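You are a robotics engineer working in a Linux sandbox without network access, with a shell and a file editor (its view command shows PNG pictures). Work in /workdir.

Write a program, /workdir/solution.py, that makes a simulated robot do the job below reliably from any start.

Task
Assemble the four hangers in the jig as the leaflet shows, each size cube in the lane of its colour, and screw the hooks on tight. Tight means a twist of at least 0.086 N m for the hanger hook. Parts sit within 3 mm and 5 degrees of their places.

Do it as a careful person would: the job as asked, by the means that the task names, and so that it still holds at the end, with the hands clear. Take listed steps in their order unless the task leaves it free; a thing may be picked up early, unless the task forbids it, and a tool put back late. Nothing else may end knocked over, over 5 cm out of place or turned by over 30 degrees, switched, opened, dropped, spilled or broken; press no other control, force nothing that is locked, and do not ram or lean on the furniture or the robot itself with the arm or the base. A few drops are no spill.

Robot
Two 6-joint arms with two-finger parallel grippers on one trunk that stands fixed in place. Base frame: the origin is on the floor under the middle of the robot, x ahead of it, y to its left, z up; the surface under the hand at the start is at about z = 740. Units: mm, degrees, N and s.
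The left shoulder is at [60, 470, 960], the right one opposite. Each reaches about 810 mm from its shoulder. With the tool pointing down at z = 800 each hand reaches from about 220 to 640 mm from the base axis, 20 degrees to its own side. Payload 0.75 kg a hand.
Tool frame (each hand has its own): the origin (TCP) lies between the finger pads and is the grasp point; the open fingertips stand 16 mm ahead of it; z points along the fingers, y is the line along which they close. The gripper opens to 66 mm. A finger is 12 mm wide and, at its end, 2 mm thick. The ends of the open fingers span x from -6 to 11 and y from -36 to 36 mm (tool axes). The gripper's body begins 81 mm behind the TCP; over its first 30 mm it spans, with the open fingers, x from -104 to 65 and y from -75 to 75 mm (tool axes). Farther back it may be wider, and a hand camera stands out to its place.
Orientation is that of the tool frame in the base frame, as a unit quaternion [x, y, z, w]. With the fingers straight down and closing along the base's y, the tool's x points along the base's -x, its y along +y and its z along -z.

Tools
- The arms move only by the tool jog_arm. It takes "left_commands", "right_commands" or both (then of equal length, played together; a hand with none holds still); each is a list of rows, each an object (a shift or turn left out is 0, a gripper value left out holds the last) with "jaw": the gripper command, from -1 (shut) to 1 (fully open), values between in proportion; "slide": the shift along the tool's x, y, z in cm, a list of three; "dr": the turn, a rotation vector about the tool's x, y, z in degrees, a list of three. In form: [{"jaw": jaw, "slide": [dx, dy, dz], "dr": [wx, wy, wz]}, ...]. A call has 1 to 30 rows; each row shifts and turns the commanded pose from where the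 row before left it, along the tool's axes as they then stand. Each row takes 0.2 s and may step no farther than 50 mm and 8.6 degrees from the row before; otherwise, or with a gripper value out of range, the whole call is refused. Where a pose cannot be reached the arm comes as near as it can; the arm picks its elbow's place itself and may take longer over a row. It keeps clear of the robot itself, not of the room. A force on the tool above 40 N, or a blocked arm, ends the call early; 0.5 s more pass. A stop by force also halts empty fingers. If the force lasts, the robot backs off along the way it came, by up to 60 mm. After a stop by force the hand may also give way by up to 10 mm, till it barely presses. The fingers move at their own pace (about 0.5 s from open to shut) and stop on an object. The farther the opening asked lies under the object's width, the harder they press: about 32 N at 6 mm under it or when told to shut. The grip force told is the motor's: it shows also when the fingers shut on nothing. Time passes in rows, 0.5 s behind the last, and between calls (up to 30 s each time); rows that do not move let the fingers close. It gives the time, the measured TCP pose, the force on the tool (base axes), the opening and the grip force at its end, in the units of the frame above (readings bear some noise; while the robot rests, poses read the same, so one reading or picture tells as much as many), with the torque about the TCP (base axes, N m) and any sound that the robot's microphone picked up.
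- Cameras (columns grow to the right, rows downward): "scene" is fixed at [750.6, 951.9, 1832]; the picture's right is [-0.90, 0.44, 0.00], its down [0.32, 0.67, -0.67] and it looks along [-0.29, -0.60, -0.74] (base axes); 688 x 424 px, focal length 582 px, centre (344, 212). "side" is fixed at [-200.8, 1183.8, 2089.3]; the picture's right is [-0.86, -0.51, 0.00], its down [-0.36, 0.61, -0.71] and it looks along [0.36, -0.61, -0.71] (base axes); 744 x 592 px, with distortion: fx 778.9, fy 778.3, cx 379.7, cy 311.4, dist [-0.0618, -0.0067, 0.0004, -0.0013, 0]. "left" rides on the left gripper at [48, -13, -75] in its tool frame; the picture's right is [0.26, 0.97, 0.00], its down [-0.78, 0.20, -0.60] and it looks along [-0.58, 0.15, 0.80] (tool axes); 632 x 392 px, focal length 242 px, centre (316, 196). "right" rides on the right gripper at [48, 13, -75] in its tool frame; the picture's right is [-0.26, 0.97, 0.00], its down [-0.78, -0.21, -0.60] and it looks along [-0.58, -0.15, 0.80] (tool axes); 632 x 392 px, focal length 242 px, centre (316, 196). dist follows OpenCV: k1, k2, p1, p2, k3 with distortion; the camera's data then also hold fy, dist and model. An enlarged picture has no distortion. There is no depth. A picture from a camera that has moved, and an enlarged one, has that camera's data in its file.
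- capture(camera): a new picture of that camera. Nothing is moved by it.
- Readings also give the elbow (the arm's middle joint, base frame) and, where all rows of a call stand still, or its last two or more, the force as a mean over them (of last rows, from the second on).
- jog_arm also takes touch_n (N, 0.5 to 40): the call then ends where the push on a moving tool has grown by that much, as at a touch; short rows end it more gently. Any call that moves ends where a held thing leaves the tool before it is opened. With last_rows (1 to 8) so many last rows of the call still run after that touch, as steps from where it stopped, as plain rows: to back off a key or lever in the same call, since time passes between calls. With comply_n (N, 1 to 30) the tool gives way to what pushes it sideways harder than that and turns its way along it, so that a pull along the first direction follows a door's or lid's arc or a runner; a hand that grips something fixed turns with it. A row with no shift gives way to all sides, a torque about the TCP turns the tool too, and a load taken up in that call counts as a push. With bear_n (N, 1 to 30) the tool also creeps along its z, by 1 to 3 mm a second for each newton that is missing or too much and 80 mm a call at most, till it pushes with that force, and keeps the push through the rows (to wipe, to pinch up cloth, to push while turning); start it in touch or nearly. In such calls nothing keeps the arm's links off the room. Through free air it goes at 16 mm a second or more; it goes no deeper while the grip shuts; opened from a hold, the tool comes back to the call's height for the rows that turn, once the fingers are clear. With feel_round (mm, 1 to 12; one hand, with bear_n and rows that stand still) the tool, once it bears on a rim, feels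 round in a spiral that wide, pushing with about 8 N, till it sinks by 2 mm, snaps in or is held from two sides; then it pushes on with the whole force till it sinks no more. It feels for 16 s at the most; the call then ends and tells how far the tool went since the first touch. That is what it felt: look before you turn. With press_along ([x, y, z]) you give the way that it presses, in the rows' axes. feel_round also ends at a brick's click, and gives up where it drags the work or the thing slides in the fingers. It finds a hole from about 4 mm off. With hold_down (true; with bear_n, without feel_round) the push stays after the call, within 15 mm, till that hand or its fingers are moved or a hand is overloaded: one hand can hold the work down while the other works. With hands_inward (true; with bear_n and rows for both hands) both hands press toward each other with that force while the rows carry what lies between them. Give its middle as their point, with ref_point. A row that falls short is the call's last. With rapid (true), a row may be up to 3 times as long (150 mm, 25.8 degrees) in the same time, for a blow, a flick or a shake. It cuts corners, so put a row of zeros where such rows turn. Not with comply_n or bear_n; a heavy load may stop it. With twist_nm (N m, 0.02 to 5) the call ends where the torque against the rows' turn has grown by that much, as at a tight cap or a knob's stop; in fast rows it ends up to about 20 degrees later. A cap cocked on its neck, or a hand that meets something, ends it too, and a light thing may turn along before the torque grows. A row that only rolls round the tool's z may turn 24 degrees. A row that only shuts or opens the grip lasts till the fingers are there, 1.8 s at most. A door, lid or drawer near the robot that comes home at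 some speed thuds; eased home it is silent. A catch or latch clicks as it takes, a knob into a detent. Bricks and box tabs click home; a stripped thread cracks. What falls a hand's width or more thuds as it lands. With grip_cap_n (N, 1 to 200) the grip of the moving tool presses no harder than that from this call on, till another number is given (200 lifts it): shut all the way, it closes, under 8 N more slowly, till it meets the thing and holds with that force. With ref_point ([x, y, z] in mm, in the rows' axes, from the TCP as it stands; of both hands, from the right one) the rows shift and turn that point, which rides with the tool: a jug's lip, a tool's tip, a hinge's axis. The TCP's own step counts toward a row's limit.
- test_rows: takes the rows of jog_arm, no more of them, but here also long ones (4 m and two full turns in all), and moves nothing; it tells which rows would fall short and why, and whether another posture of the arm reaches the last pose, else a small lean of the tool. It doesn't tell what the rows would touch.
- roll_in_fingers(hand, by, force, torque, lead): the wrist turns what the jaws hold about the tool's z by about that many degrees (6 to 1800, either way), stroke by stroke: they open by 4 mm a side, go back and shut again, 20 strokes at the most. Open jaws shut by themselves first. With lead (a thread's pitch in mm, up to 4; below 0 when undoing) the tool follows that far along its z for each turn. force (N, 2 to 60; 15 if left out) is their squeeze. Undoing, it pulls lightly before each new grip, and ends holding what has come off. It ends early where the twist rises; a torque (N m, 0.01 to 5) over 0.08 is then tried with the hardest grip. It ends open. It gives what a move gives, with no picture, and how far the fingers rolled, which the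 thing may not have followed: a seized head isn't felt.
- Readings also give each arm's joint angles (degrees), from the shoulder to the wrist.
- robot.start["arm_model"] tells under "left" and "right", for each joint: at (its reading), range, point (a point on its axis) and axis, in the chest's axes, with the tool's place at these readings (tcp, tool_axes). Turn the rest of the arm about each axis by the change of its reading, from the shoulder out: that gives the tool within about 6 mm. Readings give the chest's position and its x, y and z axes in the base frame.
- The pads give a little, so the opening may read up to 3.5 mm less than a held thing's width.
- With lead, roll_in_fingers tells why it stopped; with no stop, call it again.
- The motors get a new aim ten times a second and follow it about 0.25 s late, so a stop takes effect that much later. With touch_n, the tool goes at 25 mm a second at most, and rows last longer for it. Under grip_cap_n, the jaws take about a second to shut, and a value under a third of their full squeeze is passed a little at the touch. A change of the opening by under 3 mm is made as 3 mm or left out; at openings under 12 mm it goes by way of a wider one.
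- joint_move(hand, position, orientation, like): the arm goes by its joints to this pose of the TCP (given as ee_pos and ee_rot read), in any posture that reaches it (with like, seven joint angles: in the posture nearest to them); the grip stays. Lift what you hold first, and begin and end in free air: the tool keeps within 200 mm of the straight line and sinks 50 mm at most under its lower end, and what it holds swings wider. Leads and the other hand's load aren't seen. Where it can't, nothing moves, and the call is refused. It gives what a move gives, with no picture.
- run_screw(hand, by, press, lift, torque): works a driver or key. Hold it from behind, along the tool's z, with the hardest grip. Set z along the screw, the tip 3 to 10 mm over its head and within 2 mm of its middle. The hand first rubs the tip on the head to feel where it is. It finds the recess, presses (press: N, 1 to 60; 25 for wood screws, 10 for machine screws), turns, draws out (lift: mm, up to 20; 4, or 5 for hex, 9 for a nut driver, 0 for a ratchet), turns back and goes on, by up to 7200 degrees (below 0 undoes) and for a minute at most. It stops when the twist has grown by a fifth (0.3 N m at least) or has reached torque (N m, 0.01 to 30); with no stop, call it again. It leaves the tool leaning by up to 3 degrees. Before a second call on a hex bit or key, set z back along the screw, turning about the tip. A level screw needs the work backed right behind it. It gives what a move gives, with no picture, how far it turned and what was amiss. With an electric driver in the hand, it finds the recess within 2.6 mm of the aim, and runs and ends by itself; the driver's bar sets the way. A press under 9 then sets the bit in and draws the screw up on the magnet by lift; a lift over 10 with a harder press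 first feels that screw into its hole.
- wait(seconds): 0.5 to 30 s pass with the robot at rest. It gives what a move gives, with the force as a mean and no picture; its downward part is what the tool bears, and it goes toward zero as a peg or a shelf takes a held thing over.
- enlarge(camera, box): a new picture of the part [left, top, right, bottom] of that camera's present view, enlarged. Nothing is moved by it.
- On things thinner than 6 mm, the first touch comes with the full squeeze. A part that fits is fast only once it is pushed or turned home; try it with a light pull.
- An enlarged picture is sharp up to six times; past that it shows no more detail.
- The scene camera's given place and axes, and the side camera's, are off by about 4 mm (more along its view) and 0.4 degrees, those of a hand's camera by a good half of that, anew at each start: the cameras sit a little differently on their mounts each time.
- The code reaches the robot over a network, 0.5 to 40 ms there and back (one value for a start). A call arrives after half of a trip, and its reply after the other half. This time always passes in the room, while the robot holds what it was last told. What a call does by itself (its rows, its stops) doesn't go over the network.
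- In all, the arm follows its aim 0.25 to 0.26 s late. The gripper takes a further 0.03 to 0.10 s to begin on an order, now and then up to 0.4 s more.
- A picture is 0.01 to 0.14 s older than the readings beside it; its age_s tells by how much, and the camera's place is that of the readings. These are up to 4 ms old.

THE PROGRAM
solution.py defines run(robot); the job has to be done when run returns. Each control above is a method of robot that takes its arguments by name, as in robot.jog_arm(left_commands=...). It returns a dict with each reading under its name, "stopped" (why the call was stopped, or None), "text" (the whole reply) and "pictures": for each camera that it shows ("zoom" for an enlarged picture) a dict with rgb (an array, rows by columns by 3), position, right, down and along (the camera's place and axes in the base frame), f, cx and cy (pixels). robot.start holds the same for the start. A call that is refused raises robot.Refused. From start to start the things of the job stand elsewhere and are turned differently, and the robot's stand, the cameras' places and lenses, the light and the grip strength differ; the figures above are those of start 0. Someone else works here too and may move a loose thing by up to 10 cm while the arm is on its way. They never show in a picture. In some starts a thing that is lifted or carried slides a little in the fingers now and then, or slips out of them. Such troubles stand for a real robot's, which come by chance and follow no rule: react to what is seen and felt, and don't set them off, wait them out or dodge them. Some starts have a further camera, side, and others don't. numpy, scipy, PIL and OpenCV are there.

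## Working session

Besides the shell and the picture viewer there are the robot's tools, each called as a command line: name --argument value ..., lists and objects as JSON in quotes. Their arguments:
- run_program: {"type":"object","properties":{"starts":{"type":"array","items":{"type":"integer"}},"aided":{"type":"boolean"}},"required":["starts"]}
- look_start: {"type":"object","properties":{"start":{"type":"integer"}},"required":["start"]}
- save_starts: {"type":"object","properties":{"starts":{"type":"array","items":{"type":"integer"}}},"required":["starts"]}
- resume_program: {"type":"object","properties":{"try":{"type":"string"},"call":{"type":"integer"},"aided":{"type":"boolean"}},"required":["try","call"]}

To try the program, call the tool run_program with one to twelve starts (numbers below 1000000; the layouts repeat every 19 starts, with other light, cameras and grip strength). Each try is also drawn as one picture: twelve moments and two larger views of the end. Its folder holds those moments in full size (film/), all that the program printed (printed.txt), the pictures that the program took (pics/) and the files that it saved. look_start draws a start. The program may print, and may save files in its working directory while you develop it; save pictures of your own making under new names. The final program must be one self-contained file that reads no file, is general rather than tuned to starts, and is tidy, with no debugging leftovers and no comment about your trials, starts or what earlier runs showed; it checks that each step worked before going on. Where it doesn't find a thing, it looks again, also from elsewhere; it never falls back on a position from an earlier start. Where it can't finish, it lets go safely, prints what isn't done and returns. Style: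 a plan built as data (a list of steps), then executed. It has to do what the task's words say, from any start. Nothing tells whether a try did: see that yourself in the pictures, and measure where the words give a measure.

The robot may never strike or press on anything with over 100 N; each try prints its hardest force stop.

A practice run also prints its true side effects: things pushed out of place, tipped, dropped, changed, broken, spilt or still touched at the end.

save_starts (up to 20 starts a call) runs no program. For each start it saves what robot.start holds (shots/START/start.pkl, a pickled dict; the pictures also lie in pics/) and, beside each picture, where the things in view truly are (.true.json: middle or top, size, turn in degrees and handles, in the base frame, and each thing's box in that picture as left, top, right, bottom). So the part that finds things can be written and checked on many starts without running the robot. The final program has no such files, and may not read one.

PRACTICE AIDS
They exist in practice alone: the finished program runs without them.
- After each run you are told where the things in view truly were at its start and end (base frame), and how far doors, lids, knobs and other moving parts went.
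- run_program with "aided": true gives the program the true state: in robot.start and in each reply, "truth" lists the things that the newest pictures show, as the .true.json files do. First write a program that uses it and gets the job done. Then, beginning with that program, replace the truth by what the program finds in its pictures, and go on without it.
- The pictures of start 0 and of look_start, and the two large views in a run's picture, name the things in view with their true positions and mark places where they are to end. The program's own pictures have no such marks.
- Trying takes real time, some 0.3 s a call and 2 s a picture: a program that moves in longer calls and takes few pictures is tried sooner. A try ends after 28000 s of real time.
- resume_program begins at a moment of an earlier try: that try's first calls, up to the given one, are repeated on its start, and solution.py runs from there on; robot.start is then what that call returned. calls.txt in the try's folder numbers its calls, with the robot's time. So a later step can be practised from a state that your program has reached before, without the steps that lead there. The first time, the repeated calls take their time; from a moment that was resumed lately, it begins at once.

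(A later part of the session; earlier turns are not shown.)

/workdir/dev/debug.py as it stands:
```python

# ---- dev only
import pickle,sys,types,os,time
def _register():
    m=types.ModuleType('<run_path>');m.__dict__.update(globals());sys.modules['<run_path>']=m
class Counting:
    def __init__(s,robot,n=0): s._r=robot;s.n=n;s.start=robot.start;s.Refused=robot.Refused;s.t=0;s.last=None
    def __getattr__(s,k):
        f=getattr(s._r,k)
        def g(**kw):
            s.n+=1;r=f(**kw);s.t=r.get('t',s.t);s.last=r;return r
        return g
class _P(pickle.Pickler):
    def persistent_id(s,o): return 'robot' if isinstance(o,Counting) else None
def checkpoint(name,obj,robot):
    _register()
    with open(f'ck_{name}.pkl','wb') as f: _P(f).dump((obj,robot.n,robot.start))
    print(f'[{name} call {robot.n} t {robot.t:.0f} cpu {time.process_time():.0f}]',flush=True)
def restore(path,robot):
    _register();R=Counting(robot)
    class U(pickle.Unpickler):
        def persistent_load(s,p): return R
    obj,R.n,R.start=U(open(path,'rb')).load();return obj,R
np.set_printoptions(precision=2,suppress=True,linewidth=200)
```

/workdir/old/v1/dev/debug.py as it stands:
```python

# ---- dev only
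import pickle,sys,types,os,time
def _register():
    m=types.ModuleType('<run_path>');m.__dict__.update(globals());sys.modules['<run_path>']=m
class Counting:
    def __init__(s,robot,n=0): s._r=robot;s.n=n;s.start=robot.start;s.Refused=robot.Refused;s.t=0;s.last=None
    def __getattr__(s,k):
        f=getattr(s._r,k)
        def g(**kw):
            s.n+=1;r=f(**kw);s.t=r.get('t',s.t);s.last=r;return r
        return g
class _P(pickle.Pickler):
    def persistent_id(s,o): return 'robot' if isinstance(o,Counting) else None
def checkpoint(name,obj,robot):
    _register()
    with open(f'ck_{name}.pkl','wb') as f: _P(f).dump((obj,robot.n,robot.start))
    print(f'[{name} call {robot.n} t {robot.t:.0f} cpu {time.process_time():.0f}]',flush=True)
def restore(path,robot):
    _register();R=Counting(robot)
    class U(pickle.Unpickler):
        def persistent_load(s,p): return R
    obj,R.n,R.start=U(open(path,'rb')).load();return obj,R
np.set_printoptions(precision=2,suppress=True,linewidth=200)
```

run_program --starts '[0,2,3,5,9,13]' --aided true

```text
start 0: the program ran to its end; ended at 255 s after 200 calls; force stops 0; side effects: hg yoke0 is still touched; picture: runs/029_start0/film.png
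truly, at the start (base frame, mm): hanger jig middle [454.0, -40.0, 771.0], turned -88.0 degrees; hanger bar middle [435.0, 283.0, 799.0], turned -90.0 degrees; hanger yoke middle [435.0, -323.0, 781.0], turned -90.0 degrees; red size cube middle [382.0, 469.0, 748.0], turned 131.0 degrees; hanger bar middle [490.0, 283.0, 799.0], turned -90.0 degrees; hanger yoke middle [490.0, -323.0, 781.0], turned -90.0 degrees; yellow size cube middle [395.0, 380.0, 760.0], turned -56.0 degrees; hanger bar middle [545.0, 283.0, 799.0], turned -90.0 degrees; hanger yoke middle [545.0, -323.0, 781.0], turned -90.0 degrees; green size cube middle [389.0, 310.0, 760.0], turned -170.0 degrees; hanger bar middle [600.0, 283.0, 799.0], turned -90.0 degrees; hanger yoke middle [600.0, -323.0, 781.0], turned -90.0 degrees; blue size cube middle [359.0, 398.0, 760.0], turned 12.0 degrees; hanger hook middle [355.0, -225.0, 789.0], turned 0.0 degrees; hanger hook middle [355.0, -293.0, 789.0], turned 0.0 degrees; hanger hook middle [355.0, -361.0, 789.0], turned 0.0 degrees
truly, at the end (base frame, mm): hanger jig middle [454.0, -40.0, 771.0], turned -88.0 degrees; hanger bar middle [349.0, -45.0, 813.0], turned -88.0 degrees; hanger yoke middle [436.0, -322.0, 807.0], turned -90.0 degrees; red size cube middle [382.0, 469.0, 748.0], turned 131.0 degrees; hanger bar middle [419.0, -42.0, 813.0], turned 92.0 degrees; hanger yoke middle [490.0, -323.0, 781.0], turned -90.0 degrees; yellow size cube middle [395.0, 380.0, 760.0], turned -56.0 degrees; hanger bar middle [559.0, -35.0, 813.0], turned -88.0 degrees; hanger yoke middle [545.0, -323.0, 781.0], turned -90.0 degrees; green size cube middle [389.0, 310.0, 760.0], turned -170.0 degrees; hanger bar middle [489.0, -38.0, 813.0], turned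 -88.0 degrees; hanger yoke middle [600.0, -323.0, 781.0], turned -90.0 degrees; blue size cube middle [359.0, 398.0, 760.0], turned 12.0 degrees; hanger hook middle [355.0, -225.0, 789.0], turned 0.0 degrees; hanger hook middle [355.0, -293.0, 789.0], turned 0.0 degrees; hanger hook middle [355.0, -361.0, 789.0], turned 0.0 degrees
6 f83    down -0.2 [ 1.54  0.55 -0.15] [-3.4  2.7  4.9]
  166  121 f84    measure bar [ 0.42  0.03 -0.34] [-0.35 -0.39 -0.17] 0.72 495
[bar_green call 121 t 166 cpu 15]
  166  121 f84 bar yellow: left from [491.21 284.67 752.09] to [422.78 -40.33 766.2 ] tilt 22 23 cost 1.6
  176  126 f85    measure bar [-0.44  0.42 -0.05] [ 0.11 -0.29 -0.43] 0.72 499
  178  129 f86    measure bar [-0.18  0.25 -0.13] [ 0.06 -0.08  0.02] 0.7 493
  182  134 f88    hold bar [ 0.77  0.48 -1.5 ] [-0.12 -0.34 -0.09] 0.7 0.71 457 3.8 
  194  138 f90    hold bar [ 0.26 -0.02 -2.13] [-0.46  0.41  0.88] 0.66 0.7 454 3.8 
  194  139 f91    lane [-0.6  -1.23 -1.48] [-0.02  0.03 -0.16] 0.87 111
  196  142 f93    hold bar [ 0.34  0.06 -1.21] [-0.42 -0.32 -0.07] 0.68 0.69 460 3.8 
  198  144 f93    peck [0. 0.] [-0.89  0.96 -6.04] [ 0.4 -0.3  1.2]
  198  146 f95    hold bar [ 0.44  0.06 -0.63] [-0.3  -0.06  0.59] 0.68 0.68 458 3.8 
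  201  148 f95    down 1.3 [ 1.28 -1.88  1.34] [-4.   5.8  2.8]
  205  153 f96    measure bar [ 0.95 -0.92  0.43] [-0.56 -0.56 -0.09] 0.74 496
[bar_yellow call 153 t 205 cpu 18]
  205  153 f96 bar red: left from [436.25 284.   752.02] to [352.87 -43.86 766.2 ] tilt 8 8 cost 1.53
  210  157 f97    measure bar [ 0.13  0.03 -1.03] [ 0.09 -0.25 -0.04] 0.72 462
  212  160 f98    measure bar [ 0.14 -0.1  -0.71] [-0.17 -0.25 -0.15] 0.65 424
  217  167 f100    hold bar [ 0.17  0.48 -0.04] [0.03 0.1  0.18] 0.73 0.7 436 3.8 
  223  170 f102    hold bar [-0.05  0.01 -2.29] [-0.67  0.65 -0.01] 0.7 0.73 433 3.8 
  223  171 f103    lane [-2.44 -0.56  0.01] [0.01 0.08 0.11] 0.77 148
  225  174 f105    hold bar [-0.42 -0.12 -1.38] [-0.29 -0.55 -0.19] 0.72 0.71 437 3.8 
  227  176 f105    peck [0. 0.] [ 0.68  1.27 -6.98] [-1.4  4.1  0.5]
  227  178 f107    hold bar [ 0.32  0.07 -0.49] [-0.13 -0.16  0.2 ] 0.7 0.71 441 3.8 
  230  180 f107    down 7.3 [ 3.16 -6.44  7.29] [ 1.5 -4.5  9.3]
  231  181 f107    down -2.7 [ 2.28 -1.91 -2.66] [-0.1  1.8  7.5]
  235  186 f108    measure bar [ 1.51 -1.39 -1.07] [-0.43 -0.7   0.01] 0.77 496
[bar_red call 186 t 235 cpu 21]
  235  186 f108 yoke blue: right from [ 437.29 -322.02  752.06] to [562.57 -34.3  778.2 ] tilt 40 40 cost 2.04
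  248  191 f109    measure yoke [-0.77  0.45  1.28] [-0.4   0.33 -0.17] 0.72 426
  250  194 f110    measure yoke [0.31 0.36 0.17] [-0.08  0.17 -0.02] 0.59 438
  254  199 f112    hold yoke [ 0.16 -0.36  0.09] [-0.63 -0.46  0.11] 0.75 0.75 280 13.3 
  254  199 f112 TROUBLE yoke_blue no clear way for the right arm

start 2: the program ran to its end; ended at 278 s after 212 calls; force stops 0; side effects: hg yoke0 is still touched; picture: runs/029_start2/film.png
truly, at the start (base frame, mm): hanger jig middle [479.0, -53.0, 771.0], turned 180.0 degrees; hanger bar middle [435.0, 283.0, 799.0], turned -90.0 degrees; hanger yoke middle [435.0, -323.0, 781.0], turned -90.0 degrees; red size cube middle [343.0, 449.0, 748.0], turned -108.0 degrees; hanger bar middle [490.0, 283.0, 799.0], turned -90.0 degrees; hanger yoke middle [490.0, -323.0, 781.0], turned -90.0 degrees; yellow size cube middle [421.0, 435.0, 748.0], turned 122.0 degrees; hanger bar middle [545.0, 283.0, 799.0], turned -90.0 degrees; hanger yoke middle [545.0, -323.0, 781.0], turned -90.0 degrees; green size cube middle [310.0, 394.0, 760.0], turned -144.0 degrees; hanger bar middle [600.0, 283.0, 799.0], turned -90.0 degrees; hanger yoke middle [600.0, -323.0, 781.0], turned -90.0 degrees; blue size cube middle [375.0, 300.0, 760.0], turned -79.0 degrees; hanger hook middle [355.0, -225.0, 789.0], turned 0.0 degrees; hanger hook middle [355.0, -293.0, 789.0], turned 0.0 degrees; hanger hook middle [355.0, -361.0, 789.0], turned 0.0 degrees
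truly, at the end (base frame, mm): hanger jig middle [479.0, -53.0, 771.0], turned 180.0 degrees; hanger bar middle [479.0, -158.0, 813.0], turned -180.0 degrees; hanger yoke middle [475.0, 54.0, 863.0], turned -179.0 degrees; red size cube middle [343.0, 449.0, 748.0], turned -108.0 degrees; hanger bar middle [479.0, -89.0, 813.0], turned 0.0 degrees; hanger yoke middle [490.0, -323.0, 781.0], turned -90.0 degrees; yellow size cube middle [421.0, 435.0, 748.0], turned 122.0 degrees; hanger bar middle [479.0, 52.0, 813.0], turned 0.0 degrees; hanger yoke middle [545.0, -323.0, 781.0], turned -90.0 degrees; green size cube middle [310.0, 394.0, 760.0], turned -144.0 degrees; hanger bar middle [479.0, -18.0, 813.0], turned 180.0 degrees; hanger yoke middle [600.0, -323.0, 781.0], turned -90.0 degrees; blue size cube middle [375.0, 300.0, 760.0], turned -79.0 degrees; hanger hook middle [355.0, -225.0, 789.0], turned 0.0 degrees; hanger hook middle [355.0, -293.0, 789.0], turned 0.0 degrees; hanger hook middle [355.0, -361.0, 789.0], turned 0.0 degrees
cost 1.63
  186  127 f82    measure bar [ 0.47 -0.94 -0.29] [-0.01 -0.41 -0.55] 0.73 498
  188  130 f83    measure bar [-0.01  0.23  0.37] [ 0.01 -0.06  0.1 ] 0.73 510
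  194  138 f85    hold bar [ 0.26  0.57 -0.94] [-0.1  -0.02  0.34] 0.76 0.7 469 3.5 
  202  142 f87    hold bar [-0.59 -0.13  1.21] [-0.13  0.07 -0.34] 0.75 0.73 482 3.8 
  202  143 f88    lane [ 0.43 -0.93  0.19] [ 0.07  0.24 -0.05] 0.8 122
  203  146 f90    hold bar [-0.67 -0.14  0.47] [ 0.02 -0.44  0.16] 0.73 0.73 481 3.8 
  206  148 f90    peck [0. 0.] [ 0.36  0.45 -5.16] [ 0.9 -0.4  0.8]
  206  150 f92    hold bar [-0.4  -0.07  0.2 ] [ 0.17 -0.32  0.26] 0.7 0.71 468 3.8 
  208  152 f92    down 0.2 [ 0.1  -0.53  0.16] [-0.2 -0.1  2.4]
  212  157 f93    measure bar [ 0.13 -0.92 -1.11] [-0.12  0.29 -0.12] 0.75 509
[bar_yellow call 157 t 212 cpu 18]
  212  157 f93 bar red: left from [549.49 279.8  752.12] to [480.97  49.99 766.2 ] tilt 15 15 cost 1.54
  220  161 f94    measure bar [-1.11  0.05 -0.41] [ 0.2   0.53 -0.77] 0.76 509
  222  164 f95    measure bar [ 0.4  -0.04  0.22] [ 0.03 -0.01  0.02] 0.75 529
  225  169 f97    hold bar [ 0.08  0.58 -0.01] [ 0.03 -0.17 -0.02] 0.76 0.73 494 3.8 
  232  172 f99    hold bar [-0.42 -0.12  1.17] [-0.17  0.11  0.03] 0.78 0.78 501 3.8 
  232  173 f100    lane [ 0.26  0.76 -0.11] [ 0.05 -0.02  0.23] 0.83 54
  233  176 f102    hold bar [-0.27 -0.07 -3.05] [-0.45  1.07 -0.5 ] 0.74 0.76 490 3.8 
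  236  178 f102    peck [0. 0.] [ 0.07 -0.19 -3.98] [0.4 1.8 2.8]
  236  180 f104    hold bar [ 0.48  0.14 -1.03] [ 0.3   0.34 -0.01] 0.76 0.77 499 3.8 
  238  182 f104    down 11.0 [-1.56 -8.14 10.96] [-4.1  0.9 14.3]
  240  183 f104    down 1.4 [ 1.7  -1.62  1.38] [-2.3  2.4  6. ]
  244  188 f105    measure bar [-0.55  0.19 -0.24] [-0.07  0.35  0.02] 0.77 532
[bar_red call 188 t 244 cpu 21]
  244  188 f105 yoke red: right from [ 434.89 -321.89  752.03] to [480.83  49.73 778.2 ] tilt 40 40 cost 2.19
  256  193 f106    measure yoke [ 1.03 -1.98 -0.8 ] [ 0.13  0.03 -0.45] 0.75 445
  258  196 f107    measure yoke [-0.4  -0.08  0.1 ] [0.19 0.   0.05] 0.7 426
  263  202 f109    hold yoke [ 3.19  0.4  12.53] [-0.17 -0.57 -0.93] 0.38 0.58 274 12.8 SLID
  274  206 f111    hold yoke [ 5.27 -0.44  1.41] [-0.08  3.7   0.2 ] 0.38 0.51 308 12.8 SLID
  276  208 f112    stud [0.91 1.18 0.45] [-0.03  0.07 -0.  ] 0.76 143 1
  277  211 f114    hold yoke [ 7.38 -0.74 -1.52] [ -0.85 -11.58   0.25] 0.46 0.77 310 12.8 SLID
  277  211 f114 TROUBLE yoke_red the right arm does not reach

start 3: the program ran to its end; ended at 251 s after 201 calls; force stops 0; side effects: hg yoke1 is still touched; picture: runs/029_start3/film.png
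truly, at the start (base frame, mm): hanger jig middle [465.0, -20.0, 771.0], turned -90.0 degrees; hanger bar middle [435.0, 283.0, 799.0], turned -90.0 degrees; hanger yoke middle [435.0, -323.0, 781.0], turned -90.0 degrees; red size cube middle [299.0, 451.0, 748.0], turned -131.0 degrees; hanger bar middle [490.0, 283.0, 799.0], turned -90.0 degrees; hanger yoke middle [490.0, -323.0, 781.0], turned -90.0 degrees; yellow size cube middle [356.0, 475.0, 748.0], turned -117.0 degrees; hanger bar middle [545.0, 283.0, 799.0], turned -90.0 degrees; hanger yoke middle [545.0, -323.0, 781.0], turned -90.0 degrees; green size cube middle [287.0, 287.0, 748.0], turned 88.0 degrees; hanger bar middle [600.0, 283.0, 799.0], turned -90.0 degrees; hanger yoke middle [600.0, -323.0, 781.0], turned -90.0 degrees; blue size cube middle [281.0, 396.0, 748.0], turned 84.0 degrees; hanger hook middle [355.0, -225.0, 789.0], turned 0.0 degrees; hanger hook middle [355.0, -293.0, 789.0], turned 0.0 degrees; hanger hook middle [355.0, -361.0, 789.0], turned 0.0 degrees
truly, at the end (base frame, mm): hanger jig middle [465.0, -20.0, 771.0], turned -90.0 degrees; hanger bar middle [430.0, -20.0, 813.0], turned -90.0 degrees; hanger yoke middle [435.0, -323.0, 781.0], turned -90.0 degrees; red size cube middle [299.0, 451.0, 748.0], turned -131.0 degrees; hanger bar middle [500.0, -20.0, 813.0], turned -90.0 degrees; hanger yoke middle [490.0, -322.0, 808.0], turned -90.0 degrees; yellow size cube middle [356.0, 475.0, 748.0], turned -117.0 degrees; hanger bar middle [360.0, -20.0, 813.0], turned 90.0 degrees; hanger yoke middle [545.0, -323.0, 781.0], turned -90.0 degrees; green size cube middle [287.0, 287.0, 748.0], turned 88.0 degrees; hanger bar middle [570.0, -20.0, 813.0], turned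 -90.0 degrees; hanger yoke middle [600.0, -323.0, 781.0], turned -90.0 degrees; blue size cube middle [281.0, 396.0, 748.0], turned 84.0 degrees; hanger hook middle [355.0, -225.0, 789.0], turned 0.0 degrees; hanger hook middle [355.0, -293.0, 789.0], turned 0.0 degrees; hanger hook middle [355.0, -361.0, 789.0], turned 0.0 degrees
0.2 [ 0.77  0.35 -0.16] [0.2 0.5 3.3]
  164  122 f90    measure bar [ 0.64 -0.3  -1.05] [-0.41 -0.33  0.06] 0.76 500
[bar_green call 122 t 164 cpu 16]
  164  122 f90 bar yellow: left from [441.01 278.34 752.16] to [432.4  -25.25 766.2 ] tilt 15 15 cost 1.57
  169  126 f91    measure bar [ 0.99 -0.63 -3.46] [-0.32 -0.27 -0.22] 0.71 530
  172  129 f92    measure bar [ 0.16 -0.27 -0.68] [-0.08  0.05 -0.05] 0.69 504
  176  135 f94    hold bar [  1.06   0.32 -14.09] [-0.47 -0.19 -3.48] 0.39 0.76 493 3.8 SLID
  181  138 f96    hold bar [-0.35 -0.05  0.97] [-0.31  0.28  0.05] 0.76 0.74 566 3.8 
  181  139 f97    lane [ 0.5  -0.73 -0.48] [ 0.06 -0.05  0.16] 0.87 103
  182  142 f99    hold bar [-0.31 -0.07  0.4 ] [-0.28 -0.09 -0.  ] 0.77 0.77 567 3.8 
  185  144 f99    peck [0. 0.] [-0.62  1.53 -6.94] [0.6 0.3 0.7]
  185  146 f101    hold bar [-0.22 -0.08  0.18] [-0.14 -0.07  0.04] 0.77 0.76 551 3.8 
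  188  148 f101    down 8.7 [ 0.15 -7.09  8.7 ] [ 0.4 -1.6  8.4]
  189  149 f101    down -1.3 [ 0.77 -0.68 -1.25] [-2.7  1.9  5.1]
  193  154 f102    measure bar [ 1.11 -1.71 -1.65] [-0.83 -0.56 -0.28] 0.77 559
[bar_yellow call 154 t 193 cpu 20]
  193  154 f102 bar red: left from [550.88 276.29 752.1 ] to [362.41 -24.29 766.2 ] tilt 7 8 cost 1.51
  203  159 f103    measure bar [ 0.59  0.02 -2.51] [ 0.15  0.29 -0.48] 0.78 474
  205  162 f104    measure bar [-0.64  0.1  -0.9 ] [-0.03  0.07 -0.06] 0.75 428
  210  168 f106    hold bar [ 0.58 -0.9  -0.55] [0.88 0.32 0.08] 0.74 0.75 392 3.8 
  222  172 f108    hold bar [-0.4   1.25  0.11] [-0.08 -0.32 -0.31] 0.75 0.76 399 3.8 
  222  173 f109    lane [ 0.6 -0.8 -0.5] [ 0.01  0.18 -0.05] 0.69 197
  224  176 f111    hold bar [-0.18 -0.05  0.16] [-0.04 -0.08 -0.02] 0.75 0.75 397 3.8 
  226  178 f111    peck [0. 0.] [-0.13  0.27 -6.39] [ 0.5 -1.   1.1]
  226  180 f113    hold bar [-0.06 -0.03  0.11] [-0.09 -0.11 -0.16] 0.74 0.74 400 3.8 
  228  182 f113    down -2.0 [ 0.39  0.4  -2.02] [ 1.3 -0.5  1.3]
  232  187 f114    measure bar [ 0.13 -0.61 -1.14] [-0.86 -0.64 -0.12] 0.78 473
[bar_red call 187 t 232 cpu 22]
  232  187 f114 yoke blue: right from [ 489.6  -328.78  752.19] to [573.32 -27.37 778.2 ] tilt 45 45 cost 2.09
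  245  192 f115    measure yoke [-0.59  2.41  0.58] [-0.28 -0.3  -0.17] 0.76 375
  247  195 f116    measure yoke [-0.06 -0.2  -0.21] [-0.47  0.07 -0.  ] 0.74 393
  251  200 f118    hold yoke [0.13 0.45 0.23] [-0.12 -0.22  0.09] 0.81 0.81 260 13.1 
  251  200 f118 TROUBLE yoke_blue no clear way for the right arm

start 5: the program ran to its end; ended at 440 s after 354 calls; force stops 0; side effects: none; picture: runs/029_start5/film.png
truly, at the start (base frame, mm): hanger jig middle [379.0, -47.0, 771.0], turned 5.0 degrees; hanger bar middle [385.0, 233.0, 799.0], turned -90.0 degrees; hanger yoke middle [385.0, -373.0, 781.0], turned -90.0 degrees; red size cube middle [619.0, 189.0, 748.0], turned -161.0 degrees; hanger bar middle [440.0, 233.0, 799.0], turned -90.0 degrees; hanger yoke middle [440.0, -373.0, 781.0], turned -90.0 degrees; yellow size cube middle [256.0, 364.0, 760.0], turned -108.0 degrees; hanger bar middle [495.0, 233.0, 799.0], turned -90.0 degrees; hanger yoke middle [495.0, -373.0, 781.0], turned -90.0 degrees; green size cube middle [349.0, 184.0, 760.0], turned -86.0 degrees; hanger bar middle [550.0, 233.0, 799.0], turned -90.0 degrees; hanger yoke middle [550.0, -373.0, 781.0], turned -90.0 degrees; blue size cube middle [602.0, 283.0, 748.0], turned 113.0 degrees; hanger hook middle [305.0, -275.0, 789.0], turned 0.0 degrees; hanger hook middle [305.0, -343.0, 789.0], turned 0.0 degrees; hanger hook middle [305.0, -411.0, 789.0], turned 0.0 degrees
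truly, at the end (base frame, mm): hanger jig middle [379.0, -47.0, 771.0], turned 5.0 degrees; hanger bar middle [370.0, 58.0, 813.0], turned -175.0 degrees; hanger yoke middle [377.0, -12.0, 807.0], turned -175.0 degrees; red size cube middle [692.0, 186.0, 748.0], turned -178.0 degrees; hanger bar middle [388.0, -151.0, 813.0], turned -175.0 degrees; hanger yoke middle [370.0, 58.0, 807.0], turned 5.0 degrees; yellow size cube middle [256.0, 364.0, 760.0], turned -108.0 degrees; hanger bar middle [382.0, -82.0, 813.0], turned -175.0 degrees; hanger yoke middle [382.0, -81.0, 807.0], turned 5.0 degrees; green size cube middle [349.0, 184.0, 760.0], turned -86.0 degrees; hanger bar middle [376.0, -12.0, 813.0], turned -175.0 degrees; hanger yoke middle [388.0, -151.0, 807.0], turned 5.0 degrees; blue size cube middle [602.0, 283.0, 748.0], turned 113.0 degrees; hanger hook middle [305.0, -275.0, 789.0], turned 0.0 degrees; hanger hook middle [305.0, -343.0, 789.0], turned 0.0 degrees; hanger hook middle [305.0, -411.0, 789.0], turned 0.0 degrees
-0.65  0.16  0.12] 0.8 0.8 287 12.9 
  326  258 f128    down 0.1 [0.42 0.37 0.08] [-0.6 -0.1  2.3]
  330  263 f129    measure yoke [0.59 0.56 1.15] [-0.17 -1.35 -0.  ] 0.66 405
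[yoke_green call 263 t 330 cpu 29]
  330  263 f129 yoke yellow: right from [ 504.35 -365.19  752.08] to [386.93 -76.09 778.2 ] tilt 0 0 cost 1.5
  338  267 f130    measure yoke [-0.45  1.25  0.99] [ 0.07 -0.29 -0.  ] 0.85 461
  340  270 f131    measure yoke [-0.03  0.03 -0.16] [ 0.06 -0.12  0.05] 0.8 495
  346  278 f133    hold yoke [-0.15  0.15  0.14] [-1.1   0.15  0.1 ] 0.85 0.85 286 12.9 
  354  282 f135    hold yoke [ 0.24  0.04 -0.35] [-0.74 -0.06  0.01] 0.82 0.83 287 12.9 
  359  286 f136    stud [-0.08 -3.25 -1.48] [-0.12 -0.09  0.  ] 0.78 213 2
  361  289 f138    hold yoke [ 0.12  0.05 -0.13] [-0.63  0.    0.  ] 0.82 0.82 290 12.9 
  365  294 f138    peck [0. 0.] [ 0.49  0.64 -6.72] [0.6 1.3 1.6]
  365  296 f140    hold yoke [ 0.02  0.   -0.02] [-0.55 -0.01 -0.01] 0.82 0.83 291 12.9 
  370  300 f140    down 0.9 [1.   0.15 0.93] [-1.9 -2.  10. ]
  374  305 f141    measure yoke [1.32 0.55 1.65] [ 0.3  -0.21  0.01] 0.71 404
[yoke_yellow call 305 t 374 cpu 32]
  374  305 f141 yoke red: right from [ 559.46 -366.12  752.14] to [ 391.48 -145.14  778.2 ] tilt 0 0 cost 1.5
  381  309 f142    measure yoke [-0.42  3.26  0.77] [ 0.07 -0.25  0.74] 0.84 457
  383  312 f143    measure yoke [-0.05  0.09  0.  ] [ 0.07 -0.01 -0.02] 0.75 479
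  388  319 f145    hold yoke [-0.53  0.16  0.29] [0.91 0.05 0.14] 0.74 0.74 291 12.9 
  397  323 f147    hold yoke [ 0.16 -0.02 -0.19] [ 0.75 -0.18 -0.15] 0.81 0.81 287 12.9 
  401  327 f148    stud [ 0.19 -1.28 -1.51] [ 0.25 -0.29 -0.  ] 0.77 211 2
  403  330 f150    hold yoke [ 0.08  0.03 -0.08] [ 0.62  0.04 -0.13] 0.81 0.81 288 12.9 
  406  332 f150    peck [0. 0.] [ 1.12  0.21 -5.85] [-0.1  0.5  0.8]
  406  334 f152    hold yoke [ 0.02 -0.01 -0.02] [ 0.59  0.03 -0.12] 0.8 0.8 288 12.9 
  410  338 f152    down 0.6 [0.41 0.25 0.6 ] [-2.1 -0.9  9.1]
  414  343 f153    measure yoke [-0.32  2.11 -0.19] [ 1.8   0.41 -0.01] 0.71 491
[yoke_red call 343 t 414 cpu 34]
  414  343 f153 cube red: left from [618.63 199.37 748.01] to [ 391.48 -145.14  844.2 ] tilt 40 40 cost 1.93
  430  348 f154    measure cube [ 0.26 -0.29  0.03] [ 0.   -0.   -0.42] 0.04 203
  437  353 f157    spot cube red [692.44 198.38 748.  ] 381.7544401101768 [0. 0. 1.]
  437  353 f157 TROUBLE cube_red the cube has been moved
  437  353 f157 TROUBLE cube_red no grip takes the part to its place

start 9: the program ran to its end; ended at 181 s after 127 calls; force stops 0; side effects: hg bar1 is still touched; picture: runs/029_start9/film.png
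truly, at the start (base frame, mm): hanger jig middle [416.0, -103.0, 771.0], turned 97.0 degrees; hanger bar middle [385.0, 183.0, 799.0], turned -90.0 degrees; hanger yoke middle [385.0, -423.0, 781.0], turned -90.0 degrees; red size cube middle [283.0, 182.0, 760.0], turned 127.0 degrees; hanger bar middle [440.0, 183.0, 799.0], turned -90.0 degrees; hanger yoke middle [440.0, -423.0, 781.0], turned -90.0 degrees; yellow size cube middle [265.0, 245.0, 760.0], turned 110.0 degrees; hanger bar middle [495.0, 183.0, 799.0], turned -90.0 degrees; hanger yoke middle [495.0, -423.0, 781.0], turned -90.0 degrees; green size cube middle [310.0, 246.0, 760.0], turned 64.0 degrees; hanger bar middle [550.0, 183.0, 799.0], turned -90.0 degrees; hanger yoke middle [550.0, -423.0, 781.0], turned -90.0 degrees; blue size cube middle [342.0, 310.0, 760.0], turned 0.0 degrees; hanger hook middle [305.0, -325.0, 789.0], turned 0.0 degrees; hanger hook middle [305.0, -393.0, 789.0], turned 0.0 degrees; hanger hook middle [305.0, -461.0, 789.0], turned 0.0 degrees
truly, at the end (base frame, mm): hanger jig middle [416.0, -104.0, 771.0], turned 97.0 degrees; hanger bar middle [385.0, 183.0, 799.0], turned -90.0 degrees; hanger yoke middle [385.0, -423.0, 781.0], turned -90.0 degrees; red size cube middle [283.0, 182.0, 760.0], turned 127.0 degrees; hanger bar middle [455.0, -97.0, 823.0], turned -83.0 degrees; hanger yoke middle [440.0, -423.0, 781.0], turned -90.0 degrees; yellow size cube middle [265.0, 245.0, 760.0], turned 110.0 degrees; hanger bar middle [495.0, 183.0, 799.0], turned -90.0 degrees; hanger yoke middle [495.0, -423.0, 781.0], turned -90.0 degrees; green size cube middle [310.0, 246.0, 760.0], turned 64.0 degrees; hanger bar middle [520.0, -92.0, 813.0], turned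 -83.0 degrees; hanger yoke middle [550.0, -423.0, 781.0], turned -90.0 degrees; blue size cube middle [342.0, 310.0, 760.0], turned 0.0 degrees; hanger hook middle [305.0, -325.0, 789.0], turned 0.0 degrees; hanger hook middle [305.0, -393.0, 789.0], turned 0.0 degrees; hanger hook middle [305.0, -461.0, 789.0], turned 0.0 degrees

  115   62 f52    spot yoke [ 498.53 -416.75  752.01] 0.81 89
  115   62 f53    spot yoke [ 553.52 -419.02  752.24] 0.62 83
  118   65 f54    spot hook [ 307.39 -322.91  752.  ] 0.7 64
  118   65 f55    spot hook [ 308.96 -391.75  751.77] 0.67 50
  118   65 f56    spot hook [ 308.95 -459.32  751.63] 0.69 47
  121   67 f64    spot hook [ 309.4  -526.94  751.6 ] 0.7 71
  121   67 f64 bench [465.04 187.12   0.  ] 0.5638020416096459 missing []
[survey call 67 t 121 cpu 10]
  121   67 f64 jig costs [0.09 1.51 1.7  1.82 2.43 2.15  inf 2.39  inf]
[jig call 67 t 121 cpu 11]
  121   67 f64 bar red: left from [548.1  188.18 752.08] to [519.95 -85.43 766.2 ] tilt 45 45 cost 2.0
  132   72 f65    measure bar [-2.22  0.24  0.33] [-0.37  0.07  0.04] 0.69 413
  134   75 f66    measure bar [-0.28  0.08  0.71] [ 0.18  0.12 -0.06] 0.69 434
  139   81 f68    hold bar [ 0.02 -0.83 -0.24] [ 0.65  0.44 -1.37] 0.69 0.68 384 3.5 
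  143   84 f70    hold bar [-0.68 -0.01  0.4 ] [ 0.45  0.12 -0.05] 0.66 0.66 392 3.5 
  143   85 f71    lane [ 1.22 -0.4  -0.16] [-0.02 -0.08  0.11] 0.77 26
  145   88 f73    hold bar [-0.08  0.05 -0.05] [ 0.39 -0.09 -0.07] 0.7 0.69 390 3.5 
  147   90 f73    peck [0. 0.] [-0.25  0.06 -5.3 ] [ 0.4 -0.6  1.2]
  147   92 f75    hold bar [-0.13  0.    0.18] [0.34 0.04 0.03] 0.68 0.68 382 3.5 
  150   94 f75    down -0.7 [-0.34  0.81 -0.68] [-1.9  2.2  2.8]
  154   99 f76    measure bar [-0.03  0.94  0.06] [ 0.39 -0.24  0.11] 0.67 422
[bar_red call 99 t 154 cpu 14]
  154   99 f76 bar yellow: left from [437.58 187.05 752.42] to [450.52 -94.33 766.2 ] tilt 37 38 cost 1.78
  160  103 f77    measure bar [-1.79 -0.56  0.28] [-0.17  0.32 -0.09] 0.68 460
  162  106 f78    measure bar [0.02 0.87 1.27] [-0.1  -0.09 -0.02] 0.72 457
  166  111 f80    hold bar [-0.65 -0.71 -0.15] [ 0.27 -0.63 -0.23] 0.71 0.72 402 3.9 
  171  114 f82    hold bar [-0.88 -0.1   0.19] [ 0.52  0.18 -0.06] 0.68 0.69 409 3.9 
  171  115 f83    lane [ 1.07 -0.09 -0.82] [ 0.01 -0.03  0.4 ] 0.67 138
  172  118 f85    hold bar [-0.6  -0.14  0.77] [ 0.59  0.13 -0.01] 0.68 0.67 416 3.9 
  175  120 f85    peck [0. 0.] [ 0.88  1.59 -3.92] [-1.4  3.8  4.2]
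  175  122 f87    hold bar [-0.68 -0.21  0.22] [ 0.24 -0.68 -0.54] 0.67 0.65 408 3.9 
  178  124 f87    down 10.1 [ 3.49  2.36 10.06] [-9.7 15.3 13.4]
  180  125 f87    down 8.3 [ 4.53 -1.41  8.33] [-5.   9.6  9.4]
  181  126 f87    down 7.8 [ 5.26 -2.31  7.78] [-6.4  9.8 13.5]
  181  126 f87 TROUBLE bar_yellow the bar stops 8 mm short of its place

start 13: the program ran to its end; ended at 1404 s after 1016 calls; force stops 0; side effects: none; picture: runs/029_start13/film.png
truly, at the start (base frame, mm): hanger jig middle [515.0, -70.0, 771.0], turned -90.0 degrees; hanger bar middle [485.0, 233.0, 799.0], turned -90.0 degrees; hanger yoke middle [485.0, -373.0, 781.0], turned -90.0 degrees; red size cube middle [391.0, 325.0, 760.0], turned -179.0 degrees; hanger bar middle [540.0, 233.0, 799.0], turned -90.0 degrees; hanger yoke middle [540.0, -373.0, 781.0], turned -90.0 degrees; yellow size cube middle [374.0, 188.0, 760.0], turned 113.0 degrees; hanger bar middle [595.0, 233.0, 799.0], turned -90.0 degrees; hanger yoke middle [595.0, -373.0, 781.0], turned -90.0 degrees; green size cube middle [361.0, 338.0, 760.0], turned 83.0 degrees; hanger bar middle [650.0, 233.0, 799.0], turned -90.0 degrees; hanger yoke middle [650.0, -373.0, 781.0], turned -90.0 degrees; blue size cube middle [409.0, 427.0, 748.0], turned -164.0 degrees; hanger hook middle [405.0, -275.0, 789.0], turned 0.0 degrees; hanger hook middle [405.0, -343.0, 789.0], turned 0.0 degrees; hanger hook middle [405.0, -411.0, 789.0], turned 0.0 degrees
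truly, at the end (base frame, mm): hanger jig middle [503.0, -74.0, 771.0], turned -95.0 degrees; hanger bar middle [398.0, -65.0, 813.0], turned -95.0 degrees; hanger yoke middle [538.0, -76.0, 807.0], turned 85.0 degrees; red size cube middle [399.0, -65.0, 844.0], turned -91.0 degrees; hanger bar middle [468.0, -70.0, 813.0], turned -95.0 degrees; hanger yoke middle [608.0, -81.0, 807.0], turned 85.0 degrees; yellow size cube middle [469.0, -70.0, 844.0], turned 175.0 degrees; hanger bar middle [608.0, -81.0, 813.0], turned -95.0 degrees; hanger yoke middle [468.0, -70.0, 807.0], turned 85.0 degrees; green size cube middle [538.0, -76.0, 844.0], turned 85.0 degrees; hanger bar middle [538.0, -76.0, 813.0], turned -95.0 degrees; hanger yoke middle [398.0, -65.0, 807.0], turned -95.0 degrees; blue size cube middle [608.0, -81.0, 844.0], turned 174.0 degrees; hanger hook middle [468.0, -70.0, 889.0], turned 142.0 degrees; hanger hook middle [399.0, -65.0, 889.0], turned -52.0 degrees; hanger hook middle [538.0, -76.0, 889.0], turned 145.0 degrees
.19  0.08  0.32] [-0.12  0.12 -0.07] 0.75 0.74 624 12.0 
 1119  824 f287    stud [ 1.56 -0.28 -0.7 ] [-0.34 -0.26 -0.  ] 0.76 92 2
 1121  827 f289    hold hook [ 0.04 -0.01 -0.1 ] [-0.05 -0.03 -0.13] 0.76 0.76 621 12.0 
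 1124  830 f289    peck [0.21 2.79] [ 1.58  2.15 -0.16] [ 0.2 -0.7  5.1]
 1129  836 f289    peck [0. 0.] [ 0.48  0.19 -3.66] [-0.8 -1.2  6.4]
 1129  838 f291    hold hook [-0.02 -0.    0.08] [-0.    0.22  0.18] 0.75 0.76 622 12.0 
 1130  839 f291    down 0.4 [2.35 0.39 4.9 ] [-3.  -4.4  3.9]
 1135  844 f292    measure hook [-0.38  0.65  1.1 ] [-0.19 -0.07  0.6 ] 0.73 488
[hook_yellow call 844 t 1135 cpu 68]
 1135  844 f292    fork 0.08 29 25 20
 1147  849 f293    measure hook [-1.18  1.17  0.81] [-0.7  -0.47  0.71] 0.75 384
 1147  849 f293    hook there True
 1244  905 f293    stroke 12 False 93 0.13 3.9 [ 0.8 -0.4  0.1]
 1246  906 f293      tighten 100 0.03 5.5
 1248  907 f293      tighten 105 0.3 4.9
 1251  909 f293    turns 6.174310424212053 twist 0.3009867333410465
[screw_yellow call 909 t 1251 cpu 68]
 1251  909 f293 hook red: right from [ 406.7  -340.49  752.02] to [400.97 -63.06 852.2 ] tilt 0 0 cost 1.5
 1256  913 f294    measure hook [-0.03 -0.02 -0.41] [-0.    0.16 -2.08] 0.72 465
 1259  916 f295    measure hook [0.19 0.21 0.63] [-0.31  0.05  1.21] 0.75 540
 1263  921 f297    hold hook [-0.11  0.03 -0.15] [-0.18 -0.34  0.2 ] 0.76 0.76 576 11.8 
 1268  924 f299    hold hook [-0.    0.01 -0.  ] [-0.14  0.43  0.29] 0.78 0.78 571 11.8 
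 1272  928 f300    stud [ 0.93 -0.87 -1.25] [-0.27  0.59 -0.  ] 0.81 97 2
 1274  931 f302    hold hook [-0.02  0.01  0.08] [-0.25 -0.08 -0.02] 0.78 0.77 573 11.8 
 1278  936 f302    peck [0.21 2.79] [1.35 2.71 0.14] [ 0.7 -1.3  7. ]
 1281  939 f302    peck [0. 0.] [ 0.12  0.   -3.  ] [-1.1 -0.9  6.7]
 1281  941 f304    hold hook [-0.14  0.03  0.34] [-0.6   0.04 -0.15] 0.76 0.77 575 11.8 
 1282  942 f304    down 0.9 [-0.02 -0.28  5.42] [3.  4.8 0.5]
 1287  947 f305    measure hook [-0.43  0.17  1.13] [-0.31  0.12 -0.17] 0.69 473
[hook_red call 947 t 1287 cpu 71]
 1287  947 f305    fork 0.02 35 10 40
 1290  951 f306    measure hook [-0.92  1.14  0.26] [-0.7  -0.13  1.68] 0.71 437
 1290  951 f306    hook there True
 1392 1010 f306    stroke 12 False 98 -0.03 4.3 [-1.  -1.2 -1. ]
 1393 1011 f306      tighten 104 0.04 4.8
 1394 1012 f306      tighten 111 0.06 5.7
 1396 1013 f306      tighten 117 0.28 5.2
 1399 1015 f306    turns 6.164878888424341 twist 0.27558174178240535
[screw_red call 1015 t 1399 cpu 71]
```

```bash
cd /workdir; for r in runs/029_*; do echo "== $r"; grep -E "TROUBLE|SLID|NOT FOUND|missing|misfits|turns|Error" $r/printed.txt | sed 's/  */ /g' | cut -c1-160; tail -1 $r/printed.txt| cut -c1-160; done
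```

```text
== runs/029_start0
 84 39 f32 misfits [5.8 1.1 3. 1.4 2.8 3. 4.2 1.5 4.9 4.1 4.3 4.7 3.8 4.9 3.5 2.3]
 104 59 f60 bench [519.08 285. 0. ] 0.0981198472239452 missing []
 254 199 f112 TROUBLE yoke_blue no clear way for the right arm
  254  199 f112 TROUBLE yoke_blue no clear way for the right arm
== runs/029_start13
 82 39 f32 misfits [3.1 3.6 2.4 0.8 2.7 2.5 3.5 1.5 5.5 1.6 1.9 3.5 3.3 3.7 2.4 4. ]
 108 64 f70 bench [569.51 234.55 0. ] -3.667847413200234e-05 missing []
 272 215 f125 hold bar [ 6.16 0.76 -10.41] [ 0.17 -2.59 -0.25] 0.54 0.62 360 3.8 SLID
 280 222 f130 hold bar [-2.54 -0.65 8.99] [-0.01 2.9 0.49] 0.67 0.74 410 3.8 SLID
 638 498 f223 TROUBLE cube_yellow the cube has been moved
 921 689 f267 turns 6.175823454248837 twist 0.36372331929060053
 1089 801 f280 turns 6.65080592405601 twist 0.2740967534922801
 1251 909 f293 turns 6.174310424212053 twist 0.3009867333410465
 1399 1015 f306 turns 6.164878888424341 twist 0.27558174178240535
[screw_red call 1015 t 1399 cpu 71]
== runs/029_start2
 88 38 f32 misfits [1.3 1.5 4.1 1.5 2.4 3. 1.8 0.7 2.3 4.3 3.8 4.7 2.7 2.2 2.1 2.1]
 108 57 f57 bench [521.87 280.8 0. ] -0.4516135741995016 missing []
 263 202 f109 hold yoke [ 3.19 0.4 12.53] [-0.17 -0.57 -0.93] 0.38 0.58 274 12.8 SLID
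 274 206 f111 hold yoke [ 5.27 -0.44 1.41] [-0.08 3.7 0.2 ] 0.38 0.51 308 12.8 SLID
 277 211 f114 hold yoke [ 7.38 -0.74 -1.52] [ -0.85 -11.58 0.25] 0.46 0.77 310 12.8 SLID
 277 211 f114 TROUBLE yoke_red the right arm does not reach
  277  211 f114 TROUBLE yoke_red the right arm does not reach
== runs/029_start3
 84 38 f32 misfits [2.5 3.5 3. 1.4 1.7 3.4 2.7 2.6 5.7 5.3 5.2 3.6 2. 4.9 2.8 2.1]
 106 60 f66 bench [523.37 276.8 0. ] -0.5781749098147646 missing []
 176 135 f94 hold bar [ 1.06 0.32 -14.09] [-0.47 -0.19 -3.48] 0.39 0.76 493 3.8 SLID
 251 200 f118 TROUBLE yoke_blue no clear way for the right arm
  251  200 f118 TROUBLE yoke_blue no clear way for the right arm
== runs/029_start5
 103 48 f32 misfits [3.4 1.2 3. 4.8 3.1 3.3 3.2 1.8 5.2 1.9 3.4 2.1 3.3 1.8 3.3 2.2]
 122 67 f57 bench [467.69 241.5 0. ] 0.8592249493058317 missing []
 437 353 f157 TROUBLE cube_red the cube has been moved
 437 353 f157 TROUBLE cube_red no grip takes the part to its place
  437  353 f157 TROUBLE cube_red no grip takes the part to its place
== runs/029_start9
 100 48 f32 misfits [2.4 1.6 3.8 4.8 2.9 3.1 2.4 2.3 4.6 1.4 6. 2.2 3.4 1.2 4.7 3.4]
 121 67 f64 bench [465.04 187.12 0. ] 0.5638020416096459 missing []
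 181 126 f87 TROUBLE bar_yellow the bar stops 8 mm short of its place
  181  126 f87 TROUBLE bar_yellow the bar stops 8 mm short of its place
```

```bash
cd /workdir; ls; wc -l src/*.py dev/*.py; cat mk.sh p.sh; ls runs | tail -20
```

```text
__pycache__
dev
dump.py
mk.sh
mont.py
old
p.sh
pics
runs
shots
solution.py
src
start0
   141 src/10_geom.py
   174 src/15_shapes.py
   186 src/20_arm.py
   230 src/30_sight.py
   145 src/35_find.py
    54 src/40_calib.py
   124 src/50_cell.py
   149 src/60_plan.py
   232 src/65_eyes.py
   210 src/70_hands.py
    93 src/80_job.py
    35 dev/aid.py
    83 dev/aided.py
    71 dev/arm1.py
    41 dev/base0.py
    19 dev/cam0.py
    24 dev/debug.py
    23 dev/full.py
    28 dev/kin0.py
   103 dev/lib.py
    19 dev/plot.py
    79 dev/pnp0.py
     5 dev/probe1.py
    74 dev/probe2.py
    39 dev/probe3.py
    22 dev/probe4.py
    17 dev/probe5.py
    31 dev/probe6.py
     9 dev/probe7.py
     4 dev/probe8.py
    15 dev/probe9.py
  2479 total
#!/bin/bash
# mk.sh probe [checkpoint-file] [last step]
cd /workdir; (cat src/*.py dev/debug.py dev/aid.py; echo "RESUME='${2:+/workdir/runs/$2}';STOP='$3'"; cat dev/$1.py) > solution.py; python3 -m py_compile solution.py
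#!/bin/bash
# p.sh RUN [grep-v pattern]
sed 's/  */ /g;s/np.float64//g' /workdir/runs/$1/printed.txt | grep -v -E "${2:-XXXX}" | cut -c1-150
018_start7
019_start10
019_start13
020_start0
020_start7
021_start0
022_start0
023_start7
024_start7
025_start0
025_start7
026_start7
027_start7
028_start7
029_start0
029_start13
029_start2
029_start3
029_start5
029_start9
```

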